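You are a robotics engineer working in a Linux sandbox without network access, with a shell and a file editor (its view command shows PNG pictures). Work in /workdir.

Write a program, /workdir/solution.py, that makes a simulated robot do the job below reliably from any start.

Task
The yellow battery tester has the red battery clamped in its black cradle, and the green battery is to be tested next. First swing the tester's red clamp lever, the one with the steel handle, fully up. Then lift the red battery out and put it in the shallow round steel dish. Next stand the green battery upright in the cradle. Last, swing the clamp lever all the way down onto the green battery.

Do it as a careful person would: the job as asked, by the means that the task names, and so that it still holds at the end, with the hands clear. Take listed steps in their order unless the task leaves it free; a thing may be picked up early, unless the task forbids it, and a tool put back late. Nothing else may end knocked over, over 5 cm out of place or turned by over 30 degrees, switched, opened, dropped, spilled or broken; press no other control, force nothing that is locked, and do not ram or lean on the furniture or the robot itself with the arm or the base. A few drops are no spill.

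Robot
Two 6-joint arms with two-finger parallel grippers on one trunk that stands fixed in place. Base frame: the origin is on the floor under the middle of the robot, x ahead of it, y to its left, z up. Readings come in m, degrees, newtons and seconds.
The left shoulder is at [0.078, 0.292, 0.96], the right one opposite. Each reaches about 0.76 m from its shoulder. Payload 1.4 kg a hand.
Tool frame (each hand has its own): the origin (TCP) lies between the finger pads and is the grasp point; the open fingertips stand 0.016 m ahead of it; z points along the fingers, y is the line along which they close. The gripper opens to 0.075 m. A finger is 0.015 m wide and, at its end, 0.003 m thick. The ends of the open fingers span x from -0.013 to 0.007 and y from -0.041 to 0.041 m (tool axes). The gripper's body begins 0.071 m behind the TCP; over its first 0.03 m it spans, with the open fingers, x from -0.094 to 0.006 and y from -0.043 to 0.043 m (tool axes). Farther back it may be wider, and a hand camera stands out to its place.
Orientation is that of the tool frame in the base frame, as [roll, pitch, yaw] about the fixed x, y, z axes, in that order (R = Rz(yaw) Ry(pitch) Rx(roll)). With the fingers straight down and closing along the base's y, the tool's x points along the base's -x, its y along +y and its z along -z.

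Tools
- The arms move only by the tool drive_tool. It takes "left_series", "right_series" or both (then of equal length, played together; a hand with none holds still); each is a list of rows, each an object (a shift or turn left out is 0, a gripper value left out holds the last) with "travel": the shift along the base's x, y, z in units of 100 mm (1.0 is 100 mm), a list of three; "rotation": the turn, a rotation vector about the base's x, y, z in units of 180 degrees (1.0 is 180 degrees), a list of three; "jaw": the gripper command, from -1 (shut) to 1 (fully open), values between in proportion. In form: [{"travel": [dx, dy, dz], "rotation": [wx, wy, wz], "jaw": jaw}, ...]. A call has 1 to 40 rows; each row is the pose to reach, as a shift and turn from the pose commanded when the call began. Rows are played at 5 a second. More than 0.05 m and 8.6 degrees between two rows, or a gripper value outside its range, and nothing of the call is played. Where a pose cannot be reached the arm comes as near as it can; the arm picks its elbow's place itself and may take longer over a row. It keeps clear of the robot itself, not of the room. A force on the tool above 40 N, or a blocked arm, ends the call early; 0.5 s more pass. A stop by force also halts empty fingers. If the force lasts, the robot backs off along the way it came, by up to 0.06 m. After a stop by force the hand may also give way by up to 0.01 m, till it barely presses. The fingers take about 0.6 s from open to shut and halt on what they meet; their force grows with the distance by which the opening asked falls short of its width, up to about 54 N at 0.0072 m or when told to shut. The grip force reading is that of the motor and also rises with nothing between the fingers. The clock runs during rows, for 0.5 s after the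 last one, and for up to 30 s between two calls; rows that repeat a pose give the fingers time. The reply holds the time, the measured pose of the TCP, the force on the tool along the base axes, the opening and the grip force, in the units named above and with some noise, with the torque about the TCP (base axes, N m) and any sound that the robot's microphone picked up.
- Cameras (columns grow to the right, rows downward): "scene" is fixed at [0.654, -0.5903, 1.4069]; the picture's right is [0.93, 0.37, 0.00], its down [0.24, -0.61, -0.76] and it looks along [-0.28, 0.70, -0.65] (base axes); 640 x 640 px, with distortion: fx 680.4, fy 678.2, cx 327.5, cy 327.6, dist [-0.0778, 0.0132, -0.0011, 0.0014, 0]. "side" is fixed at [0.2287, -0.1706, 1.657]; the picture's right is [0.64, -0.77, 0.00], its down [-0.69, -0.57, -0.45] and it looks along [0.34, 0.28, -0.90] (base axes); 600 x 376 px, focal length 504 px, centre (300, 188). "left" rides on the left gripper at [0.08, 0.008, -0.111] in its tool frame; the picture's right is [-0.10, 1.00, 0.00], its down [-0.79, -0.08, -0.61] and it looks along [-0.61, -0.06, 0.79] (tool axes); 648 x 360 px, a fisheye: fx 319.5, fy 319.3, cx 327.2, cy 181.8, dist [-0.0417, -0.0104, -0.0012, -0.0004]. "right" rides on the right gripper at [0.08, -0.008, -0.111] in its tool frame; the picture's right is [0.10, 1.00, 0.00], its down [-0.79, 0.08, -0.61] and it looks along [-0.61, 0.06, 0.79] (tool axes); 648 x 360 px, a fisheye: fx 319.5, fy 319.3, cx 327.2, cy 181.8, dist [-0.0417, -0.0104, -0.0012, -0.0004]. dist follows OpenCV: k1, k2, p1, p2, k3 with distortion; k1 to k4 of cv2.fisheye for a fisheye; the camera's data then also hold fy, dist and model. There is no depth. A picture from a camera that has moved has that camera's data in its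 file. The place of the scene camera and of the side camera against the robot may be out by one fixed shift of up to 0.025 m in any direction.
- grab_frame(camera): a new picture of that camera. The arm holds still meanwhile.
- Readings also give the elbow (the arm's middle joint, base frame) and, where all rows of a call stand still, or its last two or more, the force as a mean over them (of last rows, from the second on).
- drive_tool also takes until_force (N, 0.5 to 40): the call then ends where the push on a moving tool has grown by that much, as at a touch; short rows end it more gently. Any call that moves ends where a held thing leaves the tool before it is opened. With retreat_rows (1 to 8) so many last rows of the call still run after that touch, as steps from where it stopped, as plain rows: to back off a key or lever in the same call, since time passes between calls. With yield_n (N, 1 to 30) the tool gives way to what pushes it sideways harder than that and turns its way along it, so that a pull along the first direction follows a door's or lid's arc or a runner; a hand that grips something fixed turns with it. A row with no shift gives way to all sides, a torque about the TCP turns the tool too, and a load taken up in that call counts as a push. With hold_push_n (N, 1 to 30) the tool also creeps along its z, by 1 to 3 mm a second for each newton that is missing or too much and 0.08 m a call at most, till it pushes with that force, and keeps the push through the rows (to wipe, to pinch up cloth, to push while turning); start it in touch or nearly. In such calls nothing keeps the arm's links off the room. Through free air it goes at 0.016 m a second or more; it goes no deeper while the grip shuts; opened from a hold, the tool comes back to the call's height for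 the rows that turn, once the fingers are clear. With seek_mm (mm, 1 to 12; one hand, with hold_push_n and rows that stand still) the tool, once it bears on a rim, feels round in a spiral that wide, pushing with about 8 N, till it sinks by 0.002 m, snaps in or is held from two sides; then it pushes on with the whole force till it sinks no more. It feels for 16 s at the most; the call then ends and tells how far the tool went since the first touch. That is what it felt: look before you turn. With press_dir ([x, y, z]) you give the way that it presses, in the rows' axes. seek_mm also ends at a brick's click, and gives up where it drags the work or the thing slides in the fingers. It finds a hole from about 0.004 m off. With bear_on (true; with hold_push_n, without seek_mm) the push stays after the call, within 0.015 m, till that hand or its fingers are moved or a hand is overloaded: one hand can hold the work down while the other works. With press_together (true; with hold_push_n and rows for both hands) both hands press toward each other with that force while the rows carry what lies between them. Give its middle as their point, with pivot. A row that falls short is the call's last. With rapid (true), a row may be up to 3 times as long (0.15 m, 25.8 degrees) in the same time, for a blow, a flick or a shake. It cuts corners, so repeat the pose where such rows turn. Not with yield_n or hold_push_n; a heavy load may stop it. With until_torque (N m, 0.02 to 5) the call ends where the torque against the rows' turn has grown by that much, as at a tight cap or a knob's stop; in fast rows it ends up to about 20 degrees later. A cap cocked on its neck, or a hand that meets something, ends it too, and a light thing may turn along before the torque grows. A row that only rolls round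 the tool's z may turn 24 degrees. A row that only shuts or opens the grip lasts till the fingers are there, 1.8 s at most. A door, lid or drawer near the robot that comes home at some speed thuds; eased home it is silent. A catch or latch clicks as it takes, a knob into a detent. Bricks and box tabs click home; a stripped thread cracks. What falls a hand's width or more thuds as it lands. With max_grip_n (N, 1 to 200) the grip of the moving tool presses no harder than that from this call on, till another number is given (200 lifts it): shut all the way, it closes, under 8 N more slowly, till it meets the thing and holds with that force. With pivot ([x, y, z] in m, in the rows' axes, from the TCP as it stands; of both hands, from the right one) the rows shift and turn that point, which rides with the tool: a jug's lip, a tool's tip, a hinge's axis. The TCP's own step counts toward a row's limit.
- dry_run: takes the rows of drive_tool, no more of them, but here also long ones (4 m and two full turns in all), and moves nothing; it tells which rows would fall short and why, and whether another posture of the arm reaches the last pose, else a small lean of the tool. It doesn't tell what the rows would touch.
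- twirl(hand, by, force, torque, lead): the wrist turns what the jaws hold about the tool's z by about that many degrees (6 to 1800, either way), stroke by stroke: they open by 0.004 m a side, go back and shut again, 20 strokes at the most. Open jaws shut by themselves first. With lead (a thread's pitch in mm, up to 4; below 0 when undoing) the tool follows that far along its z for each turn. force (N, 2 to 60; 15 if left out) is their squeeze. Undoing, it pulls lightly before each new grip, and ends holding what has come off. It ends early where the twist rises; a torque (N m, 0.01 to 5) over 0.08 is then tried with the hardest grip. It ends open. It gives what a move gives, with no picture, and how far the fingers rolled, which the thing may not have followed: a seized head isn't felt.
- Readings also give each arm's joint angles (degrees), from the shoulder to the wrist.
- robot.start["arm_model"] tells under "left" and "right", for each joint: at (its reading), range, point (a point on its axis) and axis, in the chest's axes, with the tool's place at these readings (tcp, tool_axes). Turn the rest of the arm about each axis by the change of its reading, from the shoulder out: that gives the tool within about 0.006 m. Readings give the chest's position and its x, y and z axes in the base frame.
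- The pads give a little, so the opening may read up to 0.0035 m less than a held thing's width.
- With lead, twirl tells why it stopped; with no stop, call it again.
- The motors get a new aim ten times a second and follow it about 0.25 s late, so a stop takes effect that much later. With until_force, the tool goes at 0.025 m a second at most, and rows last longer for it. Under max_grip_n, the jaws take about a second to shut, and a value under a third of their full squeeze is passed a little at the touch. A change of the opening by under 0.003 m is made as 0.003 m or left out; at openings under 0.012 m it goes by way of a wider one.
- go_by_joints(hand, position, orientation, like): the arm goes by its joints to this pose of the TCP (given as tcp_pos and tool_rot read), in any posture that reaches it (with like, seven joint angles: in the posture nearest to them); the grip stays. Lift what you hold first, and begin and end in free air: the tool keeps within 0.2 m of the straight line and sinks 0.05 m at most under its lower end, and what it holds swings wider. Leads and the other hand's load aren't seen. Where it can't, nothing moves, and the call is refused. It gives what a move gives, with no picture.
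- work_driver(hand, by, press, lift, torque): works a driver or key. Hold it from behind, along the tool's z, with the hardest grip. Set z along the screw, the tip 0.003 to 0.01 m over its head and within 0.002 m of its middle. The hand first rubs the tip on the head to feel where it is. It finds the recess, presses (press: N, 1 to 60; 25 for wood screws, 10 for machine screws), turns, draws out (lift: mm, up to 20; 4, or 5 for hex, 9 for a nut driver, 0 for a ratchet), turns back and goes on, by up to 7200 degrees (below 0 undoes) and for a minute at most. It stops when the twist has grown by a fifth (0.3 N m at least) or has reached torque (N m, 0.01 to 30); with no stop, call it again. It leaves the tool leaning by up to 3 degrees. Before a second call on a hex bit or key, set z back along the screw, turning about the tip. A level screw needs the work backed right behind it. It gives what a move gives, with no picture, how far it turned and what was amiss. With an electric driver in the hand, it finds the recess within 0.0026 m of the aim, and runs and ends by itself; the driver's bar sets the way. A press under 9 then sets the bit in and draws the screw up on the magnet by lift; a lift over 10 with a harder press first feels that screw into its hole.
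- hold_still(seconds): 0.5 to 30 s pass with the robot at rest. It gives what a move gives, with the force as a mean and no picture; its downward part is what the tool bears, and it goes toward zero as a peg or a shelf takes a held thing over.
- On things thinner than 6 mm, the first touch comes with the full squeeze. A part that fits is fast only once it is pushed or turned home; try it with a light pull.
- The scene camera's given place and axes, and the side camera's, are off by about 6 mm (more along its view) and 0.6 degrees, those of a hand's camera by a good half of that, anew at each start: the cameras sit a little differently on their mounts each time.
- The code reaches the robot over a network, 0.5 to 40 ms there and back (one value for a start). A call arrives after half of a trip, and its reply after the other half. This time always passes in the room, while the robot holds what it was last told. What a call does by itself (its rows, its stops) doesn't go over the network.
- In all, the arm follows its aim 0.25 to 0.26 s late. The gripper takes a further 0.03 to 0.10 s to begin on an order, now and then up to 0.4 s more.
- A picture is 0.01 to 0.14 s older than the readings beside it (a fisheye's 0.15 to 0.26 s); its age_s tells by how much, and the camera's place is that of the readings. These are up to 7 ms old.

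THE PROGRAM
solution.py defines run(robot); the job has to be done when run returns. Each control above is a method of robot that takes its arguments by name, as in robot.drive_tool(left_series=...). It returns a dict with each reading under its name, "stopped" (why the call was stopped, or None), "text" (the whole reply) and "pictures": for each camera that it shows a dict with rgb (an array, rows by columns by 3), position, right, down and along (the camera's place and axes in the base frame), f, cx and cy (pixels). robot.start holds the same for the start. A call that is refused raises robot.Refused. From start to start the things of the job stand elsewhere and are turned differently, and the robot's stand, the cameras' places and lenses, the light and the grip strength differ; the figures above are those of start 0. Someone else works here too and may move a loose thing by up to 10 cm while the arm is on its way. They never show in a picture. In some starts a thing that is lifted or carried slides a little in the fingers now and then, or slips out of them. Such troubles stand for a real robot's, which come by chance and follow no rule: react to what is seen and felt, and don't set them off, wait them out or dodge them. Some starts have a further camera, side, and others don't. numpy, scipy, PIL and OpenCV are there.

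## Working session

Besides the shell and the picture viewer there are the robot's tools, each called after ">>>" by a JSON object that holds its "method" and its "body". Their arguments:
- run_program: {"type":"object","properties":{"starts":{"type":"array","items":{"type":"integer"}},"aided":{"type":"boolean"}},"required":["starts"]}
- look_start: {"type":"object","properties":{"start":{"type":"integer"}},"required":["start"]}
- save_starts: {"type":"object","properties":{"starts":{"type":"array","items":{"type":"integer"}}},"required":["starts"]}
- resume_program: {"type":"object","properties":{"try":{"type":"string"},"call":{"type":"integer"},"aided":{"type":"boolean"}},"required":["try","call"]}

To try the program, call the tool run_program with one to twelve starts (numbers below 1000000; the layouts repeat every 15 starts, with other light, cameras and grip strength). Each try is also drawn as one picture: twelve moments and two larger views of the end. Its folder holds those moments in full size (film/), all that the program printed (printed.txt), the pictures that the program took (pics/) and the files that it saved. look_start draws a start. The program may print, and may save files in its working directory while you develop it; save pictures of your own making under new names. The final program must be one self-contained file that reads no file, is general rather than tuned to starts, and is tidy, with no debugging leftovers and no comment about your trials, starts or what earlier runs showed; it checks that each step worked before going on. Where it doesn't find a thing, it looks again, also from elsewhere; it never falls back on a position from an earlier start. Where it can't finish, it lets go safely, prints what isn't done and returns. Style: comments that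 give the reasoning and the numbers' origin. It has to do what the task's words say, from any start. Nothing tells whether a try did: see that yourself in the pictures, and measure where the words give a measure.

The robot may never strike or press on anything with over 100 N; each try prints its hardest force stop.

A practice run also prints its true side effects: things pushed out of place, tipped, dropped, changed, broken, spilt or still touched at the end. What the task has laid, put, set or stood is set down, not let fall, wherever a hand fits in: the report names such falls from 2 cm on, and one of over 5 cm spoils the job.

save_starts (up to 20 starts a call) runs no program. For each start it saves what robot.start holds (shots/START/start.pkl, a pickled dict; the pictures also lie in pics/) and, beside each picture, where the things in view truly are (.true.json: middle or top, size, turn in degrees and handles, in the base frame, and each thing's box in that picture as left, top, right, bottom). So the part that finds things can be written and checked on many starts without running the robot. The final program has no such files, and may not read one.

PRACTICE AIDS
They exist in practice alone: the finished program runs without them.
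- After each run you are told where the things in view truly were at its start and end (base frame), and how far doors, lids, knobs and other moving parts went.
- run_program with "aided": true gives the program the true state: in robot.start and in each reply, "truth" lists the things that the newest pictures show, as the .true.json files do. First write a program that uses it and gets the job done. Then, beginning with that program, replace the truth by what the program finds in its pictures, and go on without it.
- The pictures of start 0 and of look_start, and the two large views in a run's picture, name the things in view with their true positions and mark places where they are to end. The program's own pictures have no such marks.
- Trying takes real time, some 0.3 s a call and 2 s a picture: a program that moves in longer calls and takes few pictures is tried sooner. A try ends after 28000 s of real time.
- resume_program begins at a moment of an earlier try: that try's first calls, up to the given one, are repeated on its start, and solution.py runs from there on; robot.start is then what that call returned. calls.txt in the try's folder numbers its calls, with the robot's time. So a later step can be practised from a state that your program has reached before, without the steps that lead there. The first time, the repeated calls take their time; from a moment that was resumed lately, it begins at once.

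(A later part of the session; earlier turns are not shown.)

```bash
cd /workdir; wc -l parts/*.py; cat parts/10_geom.py parts/50_hand.py
```

```text
   91 parts/10_geom.py
  116 parts/20_solid.py
  253 parts/30_view.py
  135 parts/40_find.py
  234 parts/50_hand.py
   89 parts/60_bench.py
  642 parts/70_job.py
   91 parts/95_dev.py
 1651 total
from collections import namedtuple
from functools import cached_property
from itertools import islice

import cv2
import numpy as np
from scipy.ndimage import gaussian_filter1d, map_coordinates
from scipy.spatial import ConvexHull
from scipy.spatial.transform import Rotation

# ---------------------------------------------------------------- poses (4 x 4 matrices)

UP = np.array([0.0, 0.0, 1.0])


def pose(position=(0, 0, 0), rotation=np.eye(3)):
    T = np.eye(4)
    T[:3, :3], T[:3, 3] = rotation, position
    return T


def turn(axes, degrees):
    return Rotation.from_euler(axes, degrees, degrees=True).as_matrix()


def spin(vector):
    return Rotation.from_rotvec(vector).as_matrix()


def spin_of(R):
    return Rotation.from_matrix(R).as_rotvec()


def inv(T):
    return pose(-T[:3, :3].T @ T[:3, 3], T[:3, :3].T)


def apply(T, points):
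    return np.asarray(points, float) @ T[:3, :3].T + T[:3, 3]


def shifted(T, by):
    return pose(T[:3, 3] + by, T[:3, :3])


def backed(T, distance):
    """A tool pose drawn back along its fingers."""
    return shifted(T, -distance * T[:3, 2])


def with_point(rotation, tool_point, point):
    """The tool pose with that rotation which has `tool_point` at `point`."""
    return pose(point - rotation @ tool_point, rotation)


def unit(v):
    return v / (np.linalg.norm(v, axis=-1, keepdims=True) + 1e-12)


def bearing(v):
    return np.degrees(np.arctan2(v[1], v[0]))


def wrap(degrees):
    return (degrees + 180) % 360 - 180


def lean(T):
    """Degrees between a pose's z and the vertical."""
    return np.degrees(np.arccos(np.clip(T[2, 2], -1, 1)))


def apart(a, b):
    """The level distance between two points."""
    return np.hypot(a[0] - b[0], a[1] - b[1])


def gap(A, B):
    """Shift and rotation vector that take pose A to pose B."""
    return B[:3, 3] - A[:3, 3], spin_of(B[:3, :3] @ A[:3, :3].T)


def part_way(A, B, share):
    shift, rotation = gap(A, B)
    return pose(A[:3, 3] + share * shift, spin(share * rotation) @ A[:3, :3])


def aim(tilt, yaw):
    """Fingers closing level, leaning `tilt` degrees from straight down toward the bearing `yaw`."""
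    return turn("z", yaw) @ turn("y", 180 - tilt)


# ---------------------------------------------------------------- the arms

WIDEST = 0.075  # the jaws' full opening
JOINTS = [0, 1, 3, 4, 5, 6]  # the third of the seven readings is no joint
# From the joints' lag behind their command: N m per radian under load, and the lag that friction leaves.
STIFFNESS = np.array([80.0, 80.0, 80.0, 10.0, 10.0, 10.0])
FRICTION_LAG = np.radians([0.22, 0.65, 0.55, 0.42, 0.4, 0.35])
MOST_LEAD = 0.075  # at 0.09 to 0.1 m behind its command a hand counts as blocked
BEAM = (0.16, 0.88)  # x and z up to which the robot keeps a hand's camera off its own shoulder beam


class Trouble(Exception):
    """A step didn't work; the text says what was seen."""


class Arm:
    """The joints of one arm, from the robot's own model."""

    def __init__(self, model, chest):
        self.at = np.radians(model["at"])[JOINTS]
        self.low, self.high = np.radians(model["range"])[JOINTS].T
        self.points = apply(chest, model["point"])[JOINTS]
        self.axes = unit(np.array(model["axis"])[JOINTS] @ chest[:3, :3].T)
        self.tool = chest @ pose(model["tcp"], Rotation.from_matrix(np.transpose(model["tool_axes"])).as_matrix())

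    def forward(self, angles):
        """Tool poses and Jacobians for rows of joint angles."""
        T = np.tile(np.eye(4), (len(angles), 1, 1))
        points, axes = [], []
        for k in range(6):
            points.append(T[:, :3, :3] @ self.points[k] + T[:, :3, 3])
            axes.append(T[:, :3, :3] @ self.axes[k])
            joint = np.tile(np.eye(4), (len(angles), 1, 1))
            joint[:, :3, :3] = spin(np.outer(angles[:, k] - self.at[k], self.axes[k]))
            joint[:, :3, 3] = self.points[k] - joint[:, :3, :3] @ self.points[k]
            T = T @ joint
        T = T @ self.tool
        points, axes = np.stack(points, 2), np.stack(axes, 2)
        return T, np.concatenate([np.cross(axes, T[:, :3, 3:] - points, axis=1), axes], 1)

    def inverse(self, poses):
        """Joint angles for these poses, and the degrees that each has to spare (below 0: out of reach)."""
        poses = np.asarray(poses)
        angles = np.tile(np.radians([0.0, 45, 60, 50, 90, 0]), (len(poses), 1))  # elbow up, wrist straight
        heading = np.arctan2(*(poses[:, :2, 3] - self.points[0, :2]).T[::-1])
        angles[:, 0] = heading * self.axes[0, 2]
        weight = np.array([1, 1, 1, 0.2, 0.2, 0.2])
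        for _ in range(40):
            T, J = self.forward(angles)
            error = weight * np.c_[poses[:, :3, 3] - T[:, :3, 3],
                                   spin_of(poses[:, :3, :3] @ T[:, :3, :3].transpose(0, 2, 1))]
            if np.abs(error).max() < 1e-5:
                break
            Jt = (J * weight[:, None]).transpose(0, 2, 1)
            step = np.linalg.solve(Jt @ Jt.transpose(0, 2, 1) + 2e-5 * np.eye(6), Jt @ error[..., None])[..., 0]
            step *= np.minimum(1, 0.35 / (np.abs(step).max(1, keepdims=True) + 1e-12))
            angles = np.clip(angles + step, self.low - 0.1, self.high + 0.1)
        spare = np.degrees(np.minimum(angles - self.low, self.high - angles)).min(1)
        return angles, np.where(np.abs(error).max(1) < 5e-4, spare, -10.0)


def between(start, waypoints, step):
    """Poses on straight lines through the waypoints, at most `step` and 5 degrees apart."""
    poses = []
    for end in waypoints:
        shift, rotation = gap(start, end)
        n = int(np.ceil(max(1, np.linalg.norm(shift) / step, np.degrees(np.linalg.norm(rotation)) / 5)))
        poses += [part_way(start, end, i / n) for i in range(1, n + 1)]
        start = end
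    return poses


class Hand:
    """One arm with its gripper and camera.

    The readings are some millimetres and degrees out. `offset` and `twist`, measured with the hand's
    camera, turn them into the pose that the tool really has among the things on the bench.
    """

    def __init__(self, robot, side):
        self.robot, self.side, self.reply = robot, side, robot.start
        self.arm = Arm(robot.start["arm_model"][side],
                       pose(robot.start["chest position"], np.transpose(robot.start["chest axes"])))
        self.offset, self.twist, self.located = np.zeros(3), np.eye(3), False
        self.mount, self.mount_known = inv(self.reading) @ View(robot.start["pictures"][side], side).T, False
        self.friction = np.array([-FRICTION_LAG, FRICTION_LAG])  # each joint's lag going down and going up
        self.lag = np.zeros(6)  # how far friction keeps each joint behind its command
        self.strain = np.zeros(6)  # how much further the command leads because the hand bears on something
        self.other = None
        self.gripping = False
        self.carrying = None  # the paint of the battery in the jaws
        self.cell = np.eye(4)  # and its pose in the tool's frame

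    def value(self, name):
        return np.array(self.reply[f"{self.side}_{name}"], float)

    @property
    def reading(self):
        return pose(self.value("tcp_pos"), turn("xyz", self.value("tool_rot")))

    @property
    def pose(self):
        return shifted(self.reading @ pose(rotation=self.twist), self.offset)

    @property
    def position(self):
        return self.pose[:3, 3]

    @property
    def opening(self):
        return float(self.value("opening"))

    def correct(self, true_pose):
        read = self.reading
        self.offset, self.twist = true_pose[:3, 3] - read[:3, 3], read[:3, :3].T @ true_pose[:3, :3]
        self.located = True

    def solve(self, poses):
        return self.arm.inverse([shifted(T, -self.offset) @ pose(rotation=self.twist.T) for T in poses])

    def spare(self, poses):
        """For planning: the joints' degrees to spare, or less near full stretch or near the robot's beam.

        An elbow bent by under 20 degrees buys no more reach, and friction rules the arm there.
        """
        angles, spare = self.solve(poses)
        camera = np.array([apply(T, HAND_BODY[-1].corners) for T in poses]) - self.offset
        room = (camera[..., ::2] - BEAM).max(2).min(1)
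        return np.min([spare, (np.degrees(angles[:, 2]) - 20) / 3, room / 0.002], axis=0)

    def sweep(self, start, end):
        """Poses from one to the other with the joints turning evenly, which keeps them within their limits."""
        first, last = self.solve([start, end])[0]
        n = int(np.abs(last - first).max() / np.radians(8)) + 2
        poses = self.arm.forward(np.linspace(first, last, n + 1)[1:-1])[0]
        return [shifted(T @ pose(rotation=self.twist), self.offset) for T in poses] + [end]

    def calibrate(self, view):
        """Finds the camera's true place on the hand from the outline of the open fingers."""
        view.T, view.blockers = self.pose @ self.mount, []
        fingers = gripper(self.opening, "dark")
        slack = [0.004] * 3 + [0.3] * 3  # the stated error of the mount
        fits = [view.fit(fingers, self.pose, slack, reaches=(reach, 12, 8, 6, 4, 3, 2, 2)) for reach in (12, 24)]
        T, share, _ = max(fits, key=lambda fit: fit[1])
        if share > 0.75:
            self.mount, self.mount_known = inv(T) @ view.T, True

    def see(self, picture=None):
        """A view through this hand's camera; the picture lags, so the hand must have come to rest."""
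        view = View(picture or self.robot.grab_frame(camera=self.side)["pictures"][self.side], self.side)
        if not self.mount_known and self.opening > 0.06:
            self.calibrate(view)
        view.T, view.blockers = self.pose @ self.mount, [(gripper(max(self.opening, 0.001)), self.pose)]
        return view

    def send(self, steps, opening=None, **options):
        """Plays (shift, rotation vector) rows, each counted from the present command."""
        jaw = {} if opening is None else {"jaw": float(np.clip(2 * opening / WIDEST - 1, -1, 1))}
        rows = [{"travel": (10 * d).tolist(), "rotation": (w / np.pi).tolist(), **jaw} for d, w in steps]
        self.reply = self.robot.drive_tool(**{f"{self.side}_series": rows}, **options)
        if self.reply["stopped"]:  # a stop takes both arms' commands back to where they are
            for hand in (self, self.other):
                hand.reply, hand.lag, hand.strain = self.reply, np.zeros(6), np.zeros(6)
        if self.carrying and self.opening < 1.4 * CELL_RADIUS:
            paint, self.carrying = self.carrying, None
            raise Trouble(f"the {paint} battery left the fingers")
        if self.reply["stopped"] or "out of reach" in self.reply["text"]:
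            raise Trouble(f"the {self.side} arm didn't finish a move ({self.reply['stopped'] or 'out of reach'})")

    def grip(self, down_to=0.0):
        """Shuts the jaws, but no further than that opening; returns the width of what they hold."""
        self.gripping = True
        self.send([(np.zeros(3), np.zeros(3))] * 3, down_to)
        return self.opening

    def release(self):
        """Takes the strain off, and opens the jaws by 13 mm a side."""
        self.relax()
        self.gripping, self.carrying = False, None
        self.send([(np.zeros(3), np.zeros(3))] * 3, self.opening + 0.026)

    def move(self, *waypoints, step=0.015, touching=False, push=None, torque=(0, 0, 0), opening=None):
        """Moves through the waypoints, each joint's command leading by its friction.

        touching: what the hand falls short is remembered as strain, to be taken back by a later push.
        push, torque: what the tool is to exert at the end; the soft joints' commands have to lead for that.
        """
        poses = between(self.pose, waypoints, step)
        angles, spare = self.solve([self.pose] + poses)
        if spare[1:].min() < min(spare[0], 0) - 1.5:
            raise Trouble(f"the {self.side} arm can't reach there")
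        strain = self.strain
        if push is not None:
            J = self.arm.forward(angles[-1:])[1][0]
            strain = J.T @ np.r_[push, torque] / STIFFNESS
            strain *= min(1, MOST_LEAD / (np.linalg.norm(J[:3] @ strain) + 1e-9))
        commands, lag = [angles[0] + self.lag + self.strain], self.lag
        for i in range(1, len(angles)):
            # A joint that hardly has to move isn't pushed through its friction, or it would hunt.
            heed = np.clip((angles[i] - angles[i - 1]) / np.radians(0.06), -1, 1)
            lag = lag + np.abs(heed) * (np.where(heed > 0, self.friction[1], self.friction[0]) - lag)
            commands.append(angles[i] + lag + self.strain + (strain - self.strain) * i / len(poses))
        # At 3 degrees a joint and row the arm doesn't swing, and a row stays under the limit of 0.05 m.
        rows = [row for a, b in zip(commands, commands[1:])
                for row in np.linspace(a, b, int(np.abs(b - a).max() / np.radians(3)) + 2)[1:]]
        commanded = list(self.arm.forward(np.array(commands[:1] + rows))[0])
        for i in range(0, len(rows), 38):
            base, *part = commanded[i:i + 39]
            self.send([gap(base, row) for row in part + part[-1:] * 2], opening)  # two rows to come to rest
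        behind = commands[-1] - strain - self.solve([self.pose])[0][0]
        self.lag = np.clip(behind, *self.friction) if touching else behind
        self.strain = strain + behind - self.lag
        if not touching and push is None:  # friction differs by start and by load, so it is learnt on the way
            limits = np.array([[-3.0, -0.1], [0.1, 3.0]])[..., None] * FRICTION_LAG
            for known, (low, high) in zip(self.friction, limits):
                known += 0.6 * (np.abs(lag - known) < 0.1 * FRICTION_LAG) * (np.clip(behind, low, high) - known)

    def go(self, *waypoints, within=0.002, **options):
        """Moves in free air, and takes out what is left of the error at the end."""
        self.move(*waypoints, **options)
        for _ in range(4):
            shift, rotation = gap(self.pose, waypoints[-1])
            if np.linalg.norm(shift) < within and np.linalg.norm(rotation) < np.radians(2):
                break
            self.move(waypoints[-1], step=0.006)

    def relax(self):
        """Takes the command back to where the hand is, so that it doesn't jump when it lets go."""
        if self.strain.any():
            try:
                self.move(self.pose, push=np.zeros(3))
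            finally:
                self.strain = np.zeros(6)
```

```bash
cd /workdir; cat parts/60_bench.py; cat parts/95_dev.py
```

```text
# ---------------------------------------------------------------- what is known about the bench


class Bench:
    """Where the things are, in a frame that the first sight of the tester fixes."""

    def __init__(self, hands):
        self.hands = hands
        self.tester = None
        self.home = None  # where the tester stood before the hands touched it
        self.angle = 0.0  # of the lever
        self.cells = {"red": None, "green": None}
        self.dish = None

    def cell(self, paint):
        holder = next((hand for hand in self.hands if hand.carrying == paint), None)
        return holder.pose @ holder.cell if holder else self.cells[paint]

    def loose(self, paint):
        return self.cells[paint] is not None and all(hand.carrying != paint for hand in self.hands)

    def seated(self, paint):
        """Whether that battery stands in the cradle; on its rim it would be 12 mm higher."""
        if not self.loose(paint):
            return False
        T, home = self.cells[paint], seat(self.tester)
        return apart(T[:3, 3], home[:3, 3]) < 0.01 and abs(T[2, 3] - home[2, 3]) < 0.007 and lean(T) < 10

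    def in_dish(self, paint):
        return (self.loose(paint) and self.dish is not None
                and apart(self.cells[paint][:3, 3], self.dish) < DISH_BASE - 0.005)

    def grounded(self, view, T):
        """A battery seen from afar, moved along the line of sight till it rests on the bench or in the dish."""
        floor = DISH_FLOOR if self.dish is not None and apart(T[:3, 3], self.dish) < DISH_BASE else 0
        sight = T[:3, 3] - view.T[:3, 3]
        height = BENCH + floor + (CELL_LENGTH / 2 if abs(T[2, 2]) > 0.7 else CELL_RADIUS)
        return shifted(T, sight * np.clip((height - T[2, 3]) / min(sight[2], -1e-6), -0.05, 0.05))

    def move_tester(self, T):
        if self.tester is None:  # till it is looked for, the red battery is taken to be where the task says
            self.tester, self.cells["red"] = T, seat(T)
        for paint in self.cells:
            if self.seated(paint):
                self.cells[paint] = T @ inv(self.tester) @ self.cells[paint]
        self.tester = T

    def things(self, *but):
        """The painted things, other than those named, as (solids, pose) pairs."""
        if self.tester is None:
            return []
        things = {"tester": (TESTER, self.tester), "lever": (LEVER, lever_pose(self.tester, self.angle))}
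        things.update({paint: (CELL[paint], self.cell(paint)) for paint in self.cells})
        return [thing for name, thing in things.items() if name not in but and thing[1] is not None]

    def obstacles(self, hand, *but):
        """Points all over the other hand and the known things that aren't in this one."""
        things = self.things(*but, hand.carrying) + [(hand_solids(hand.other.opening), hand.other.pose)]
        points = [apply(T, solid.cloud) for solids, T in things for solid in solids]
        if self.dish is not None:
            points.append(DISH_WALL + self.dish)
        return np.vstack(points)


def clearance(solids, poses, obstacles, floor=BENCH):
    """The least room between solids at these poses and the obstacles or the bench."""
    least = np.inf
    for T in poses:
        points = apply(inv(T), obstacles)
        points = points[np.linalg.norm(points, axis=1) < 0.26]
        for solid in solids:
            least = min(least, apply(T, solid.corners)[:, 2].min() - floor, solid.distance(points).min(initial=np.inf))
    return least


def hand_solids(opening):
    return gripper(opening)[1:] + HAND_BODY


def rest_pose(cell, place, yaw, standing):
    """The tool's pose, heading `yaw`, at which a battery held at `cell` stands or lies on `place`."""
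    axis = cell[:3, 2]
    tilt = np.degrees(np.arctan2(-axis[0], -axis[2]))
    R = aim(tilt if standing else tilt % 180 - 90, yaw)
    axis = R @ axis
    R = spin(np.cross(axis, UP if standing else unit(axis * (1, 1, 0)))) @ R
    return with_point(R, cell[:3, 3], place + UP * (CELL_LENGTH / 2 if standing else CELL_RADIUS))


# ---- DEV ONLY
import pickle, time, traceback
np.set_printoptions(suppress=True, precision=1, linewidth=200)
LOG = []
def log(*a):
    LOG.append(' '.join(str(x) for x in a))
class Spy:
    def __init__(s, r): s.r = r; s.start = r.start; s.Refused = r.Refused; s.n = 0; s.truth = {}; s.t = 0; s.keep(r.start); s.calls = []
    def keep(s, o):
        for t in o.get('truth', []) or []:
            s.truth[t['name'] + str(t.get('id', ''))] = t
        s.last = o.get('truth', []) or []
    def __getattr__(s, n):
        def f(**k):
            o = getattr(s.r, n)(**k); s.n += 1; s.keep(o); s.t = o.get('time', s.t)
            if n != 'grab_frame':
                s.calls.append((s.n, k, {a: b for a, b in o.items() if a not in ('pictures', 'truth')}))
                for l in o['text'].split('\n'):
                    if l.strip() and not l.startswith(('left_', 'right_', 'chest', 'time', 'left joints', 'right joints', 'stops so far')): log('      !', l[:160])
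            return o
        return f
def tstr(r):
    out = cells = ''
    for t in r.last:
        if t['name'] == 'battery tester contact arm': out += ' LEV %s' % t.get('now')
        if t['name'] == 'battery tester': out += ' TES %s %s t%s' % (t['centre'], t.get('yaw'), t.get('tilt'))
        if t['name'] == 'torch battery': cells += ' B%s t%s' % (t['centre'], t.get('tilt'))
        if t['name'] == 'battery tester test button' and abs(t['now']) > .0002: out += ' BUTTON %s' % t['now']
    return out + cells
def mm(v): return (1000 * np.asarray(v)).round(1)
def wrapm(cls, name, after=None, before=None):
    f = getattr(cls, name)
    def g(self, *a, **k):
        if before: before(self, *a, **k)
        r = f(self, *a, **k)
        if after: after(self, r, *a, **k)
        return r
    setattr(cls, name, g)
JOB = [None]
def rel(p):
    t = JOB[0].bench.tester
    return mm(apply(inv(t), p)) if t is not None else mm(p)
def a_move(h, r, *w, **k):
    d, rot = gap(h.pose, w[-1])
    log('   %d t%.0f %s move' % (h.robot.n, h.robot.t, h.side[0]), rel(h.position), 'err', mm(-d), np.degrees(-rot).round(1), 'F', h.value('ft_force').round(), 'My %.2f' % h.value('ft_torque')[1], 'op %.1f' % (1000 * h.opening), 'str', np.degrees(h.strain).round(1) if h.strain.any() else '')
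wrapm(Hand, 'move', a_move)
wrapm(Hand, 'grip', lambda h, r, *a: log('   %d grip %.1f F %s' % (h.robot.n, 1000 * r, h.value('grip_force'))))
_loc = View.locate
def loc(v, solids, guess, *a, **k):
    r = _loc(v, solids, guess, *a, **k)
    if VERB[0]:
        d, w = gap(guess, r[0])
        log('     %d %s loc %s' % (JOB[0].robot.n, v.camera, 'tester' if solids[0] is TESTER[0] else solids[0].paint), 'sh %.2f n %d' % r[1:], 'd', mm(d), np.degrees(w).round(1), tstr(JOB[0].robot) if solids[0] is TESTER[0] else '')
    VIEWS.append((JOB[0].robot.n, v.camera, v.T.copy(), 'tester' if solids[0] is TESTER[0] else solids[0].paint, r[0], guess))
    return r
VERB = [True]; VIEWS = []
View.locate = loc
_fc = find_cells
def find_cells(view, paint, others):
    VERB[0] = False; r = _fc(view, paint, others); VERB[0] = True
    log('     find_cells', view.camera, paint, [(rel(T[:3, 3]), round(T[2, 2], 2), round(m, 2)) for T, m in r]); return r
_fd = find_dish
def find_dish(view, *a, **k):
    r = _fd(view, *a, **k); log('     %d dish' % JOB[0].robot.n, view.camera, r[0] is not None and rel(r[0]), '%.2f' % r[1]); return r
_fl = find_lever
def find_lever(view, *a):
    r = _fl(view, *a); log('     %d lever' % JOB[0].robot.n, view.camera, r and np.round(r, 2).tolist(), tstr(JOB[0].robot)); return r
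def a_survey(j, r):
    b = j.bench
    log('SURVEY %d tester' % j.robot.n, mm(b.tester[:3, 3]), '%.1f' % bearing(b.tester[:3, 0]), 'lev %.1f' % b.angle, {p: (None if b.cell(p) is None else (rel(b.cell(p)[:3, 3]), round(lean(b.cell(p))))) for p in b.cells}, 'dish', b.dish is not None and rel(b.dish), 'cpu %.0f' % time.process_time())
wrapm(Job, 'survey', a_survey)
def a_ft(j, r): log('   TESTER off home', mm((j.bench.tester - j.bench.home)[:2, 3]), '%.1f' % (bearing(j.bench.tester[:3, 0]) - bearing(j.bench.home[:3, 0])))
wrapm(Job, 'follow_tester', a_ft); wrapm(Job, 'survey', a_ft)
wrapm(Job, 'take_lever', before=lambda j, g, T: log('  target tilt %.0f yaw %.0f' % (180 - lean(T), bearing(T[:3, 2]) - bearing(j.bench.tester[:3, 0]))))
for _n in ('hold_tester', 'face_lever', 'take_lever', 'leave_lever', 'work_catch', 'stroke', 'pick', 'lower', 'let_stand', 'put_in_dish', 'put_in_cradle', 'withdraw'):
    wrapm(Job, _n, before=lambda j, *a, _n=_n, **k: log(' >', _n, [x for x in a if isinstance(x, (int, float, str))]))
wrapm(Job, 'choose_grip', lambda j, r, *a: log(' grip chosen', r[0].side, r[1:]))
wrapm(Job, 'check_grip', lambda j, r, h, *a: log('     held', mm(h.cell[:3, 3]), 'axis', h.cell[:3, 2].round(3).tolist(), 'foot', rel(apply(h.pose @ h.cell, -CELL_LENGTH / 2 * UP)), 'lean %.1f' % lean(h.pose @ h.cell)))
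_print = print
def print(*a):
    log('##', *a); _print(JOB[0].robot.n, *a)
def run(robot):
    robot = Spy(robot); job = JOB[0] = Job.__new__(Job)
    try:
        job.__init__(robot); job.work()
    except Exception:
        log(traceback.format_exc()); _print(traceback.format_exc())
    open('log.txt', 'w').write('\n'.join(LOG) + '\n'); pickle.dump(VIEWS, open('views.pkl', 'wb'))
    pickle.dump(({a: b for a, b in robot.start.items() if a != 'pictures'}, robot.calls), open('calls.pkl', 'wb'))
```

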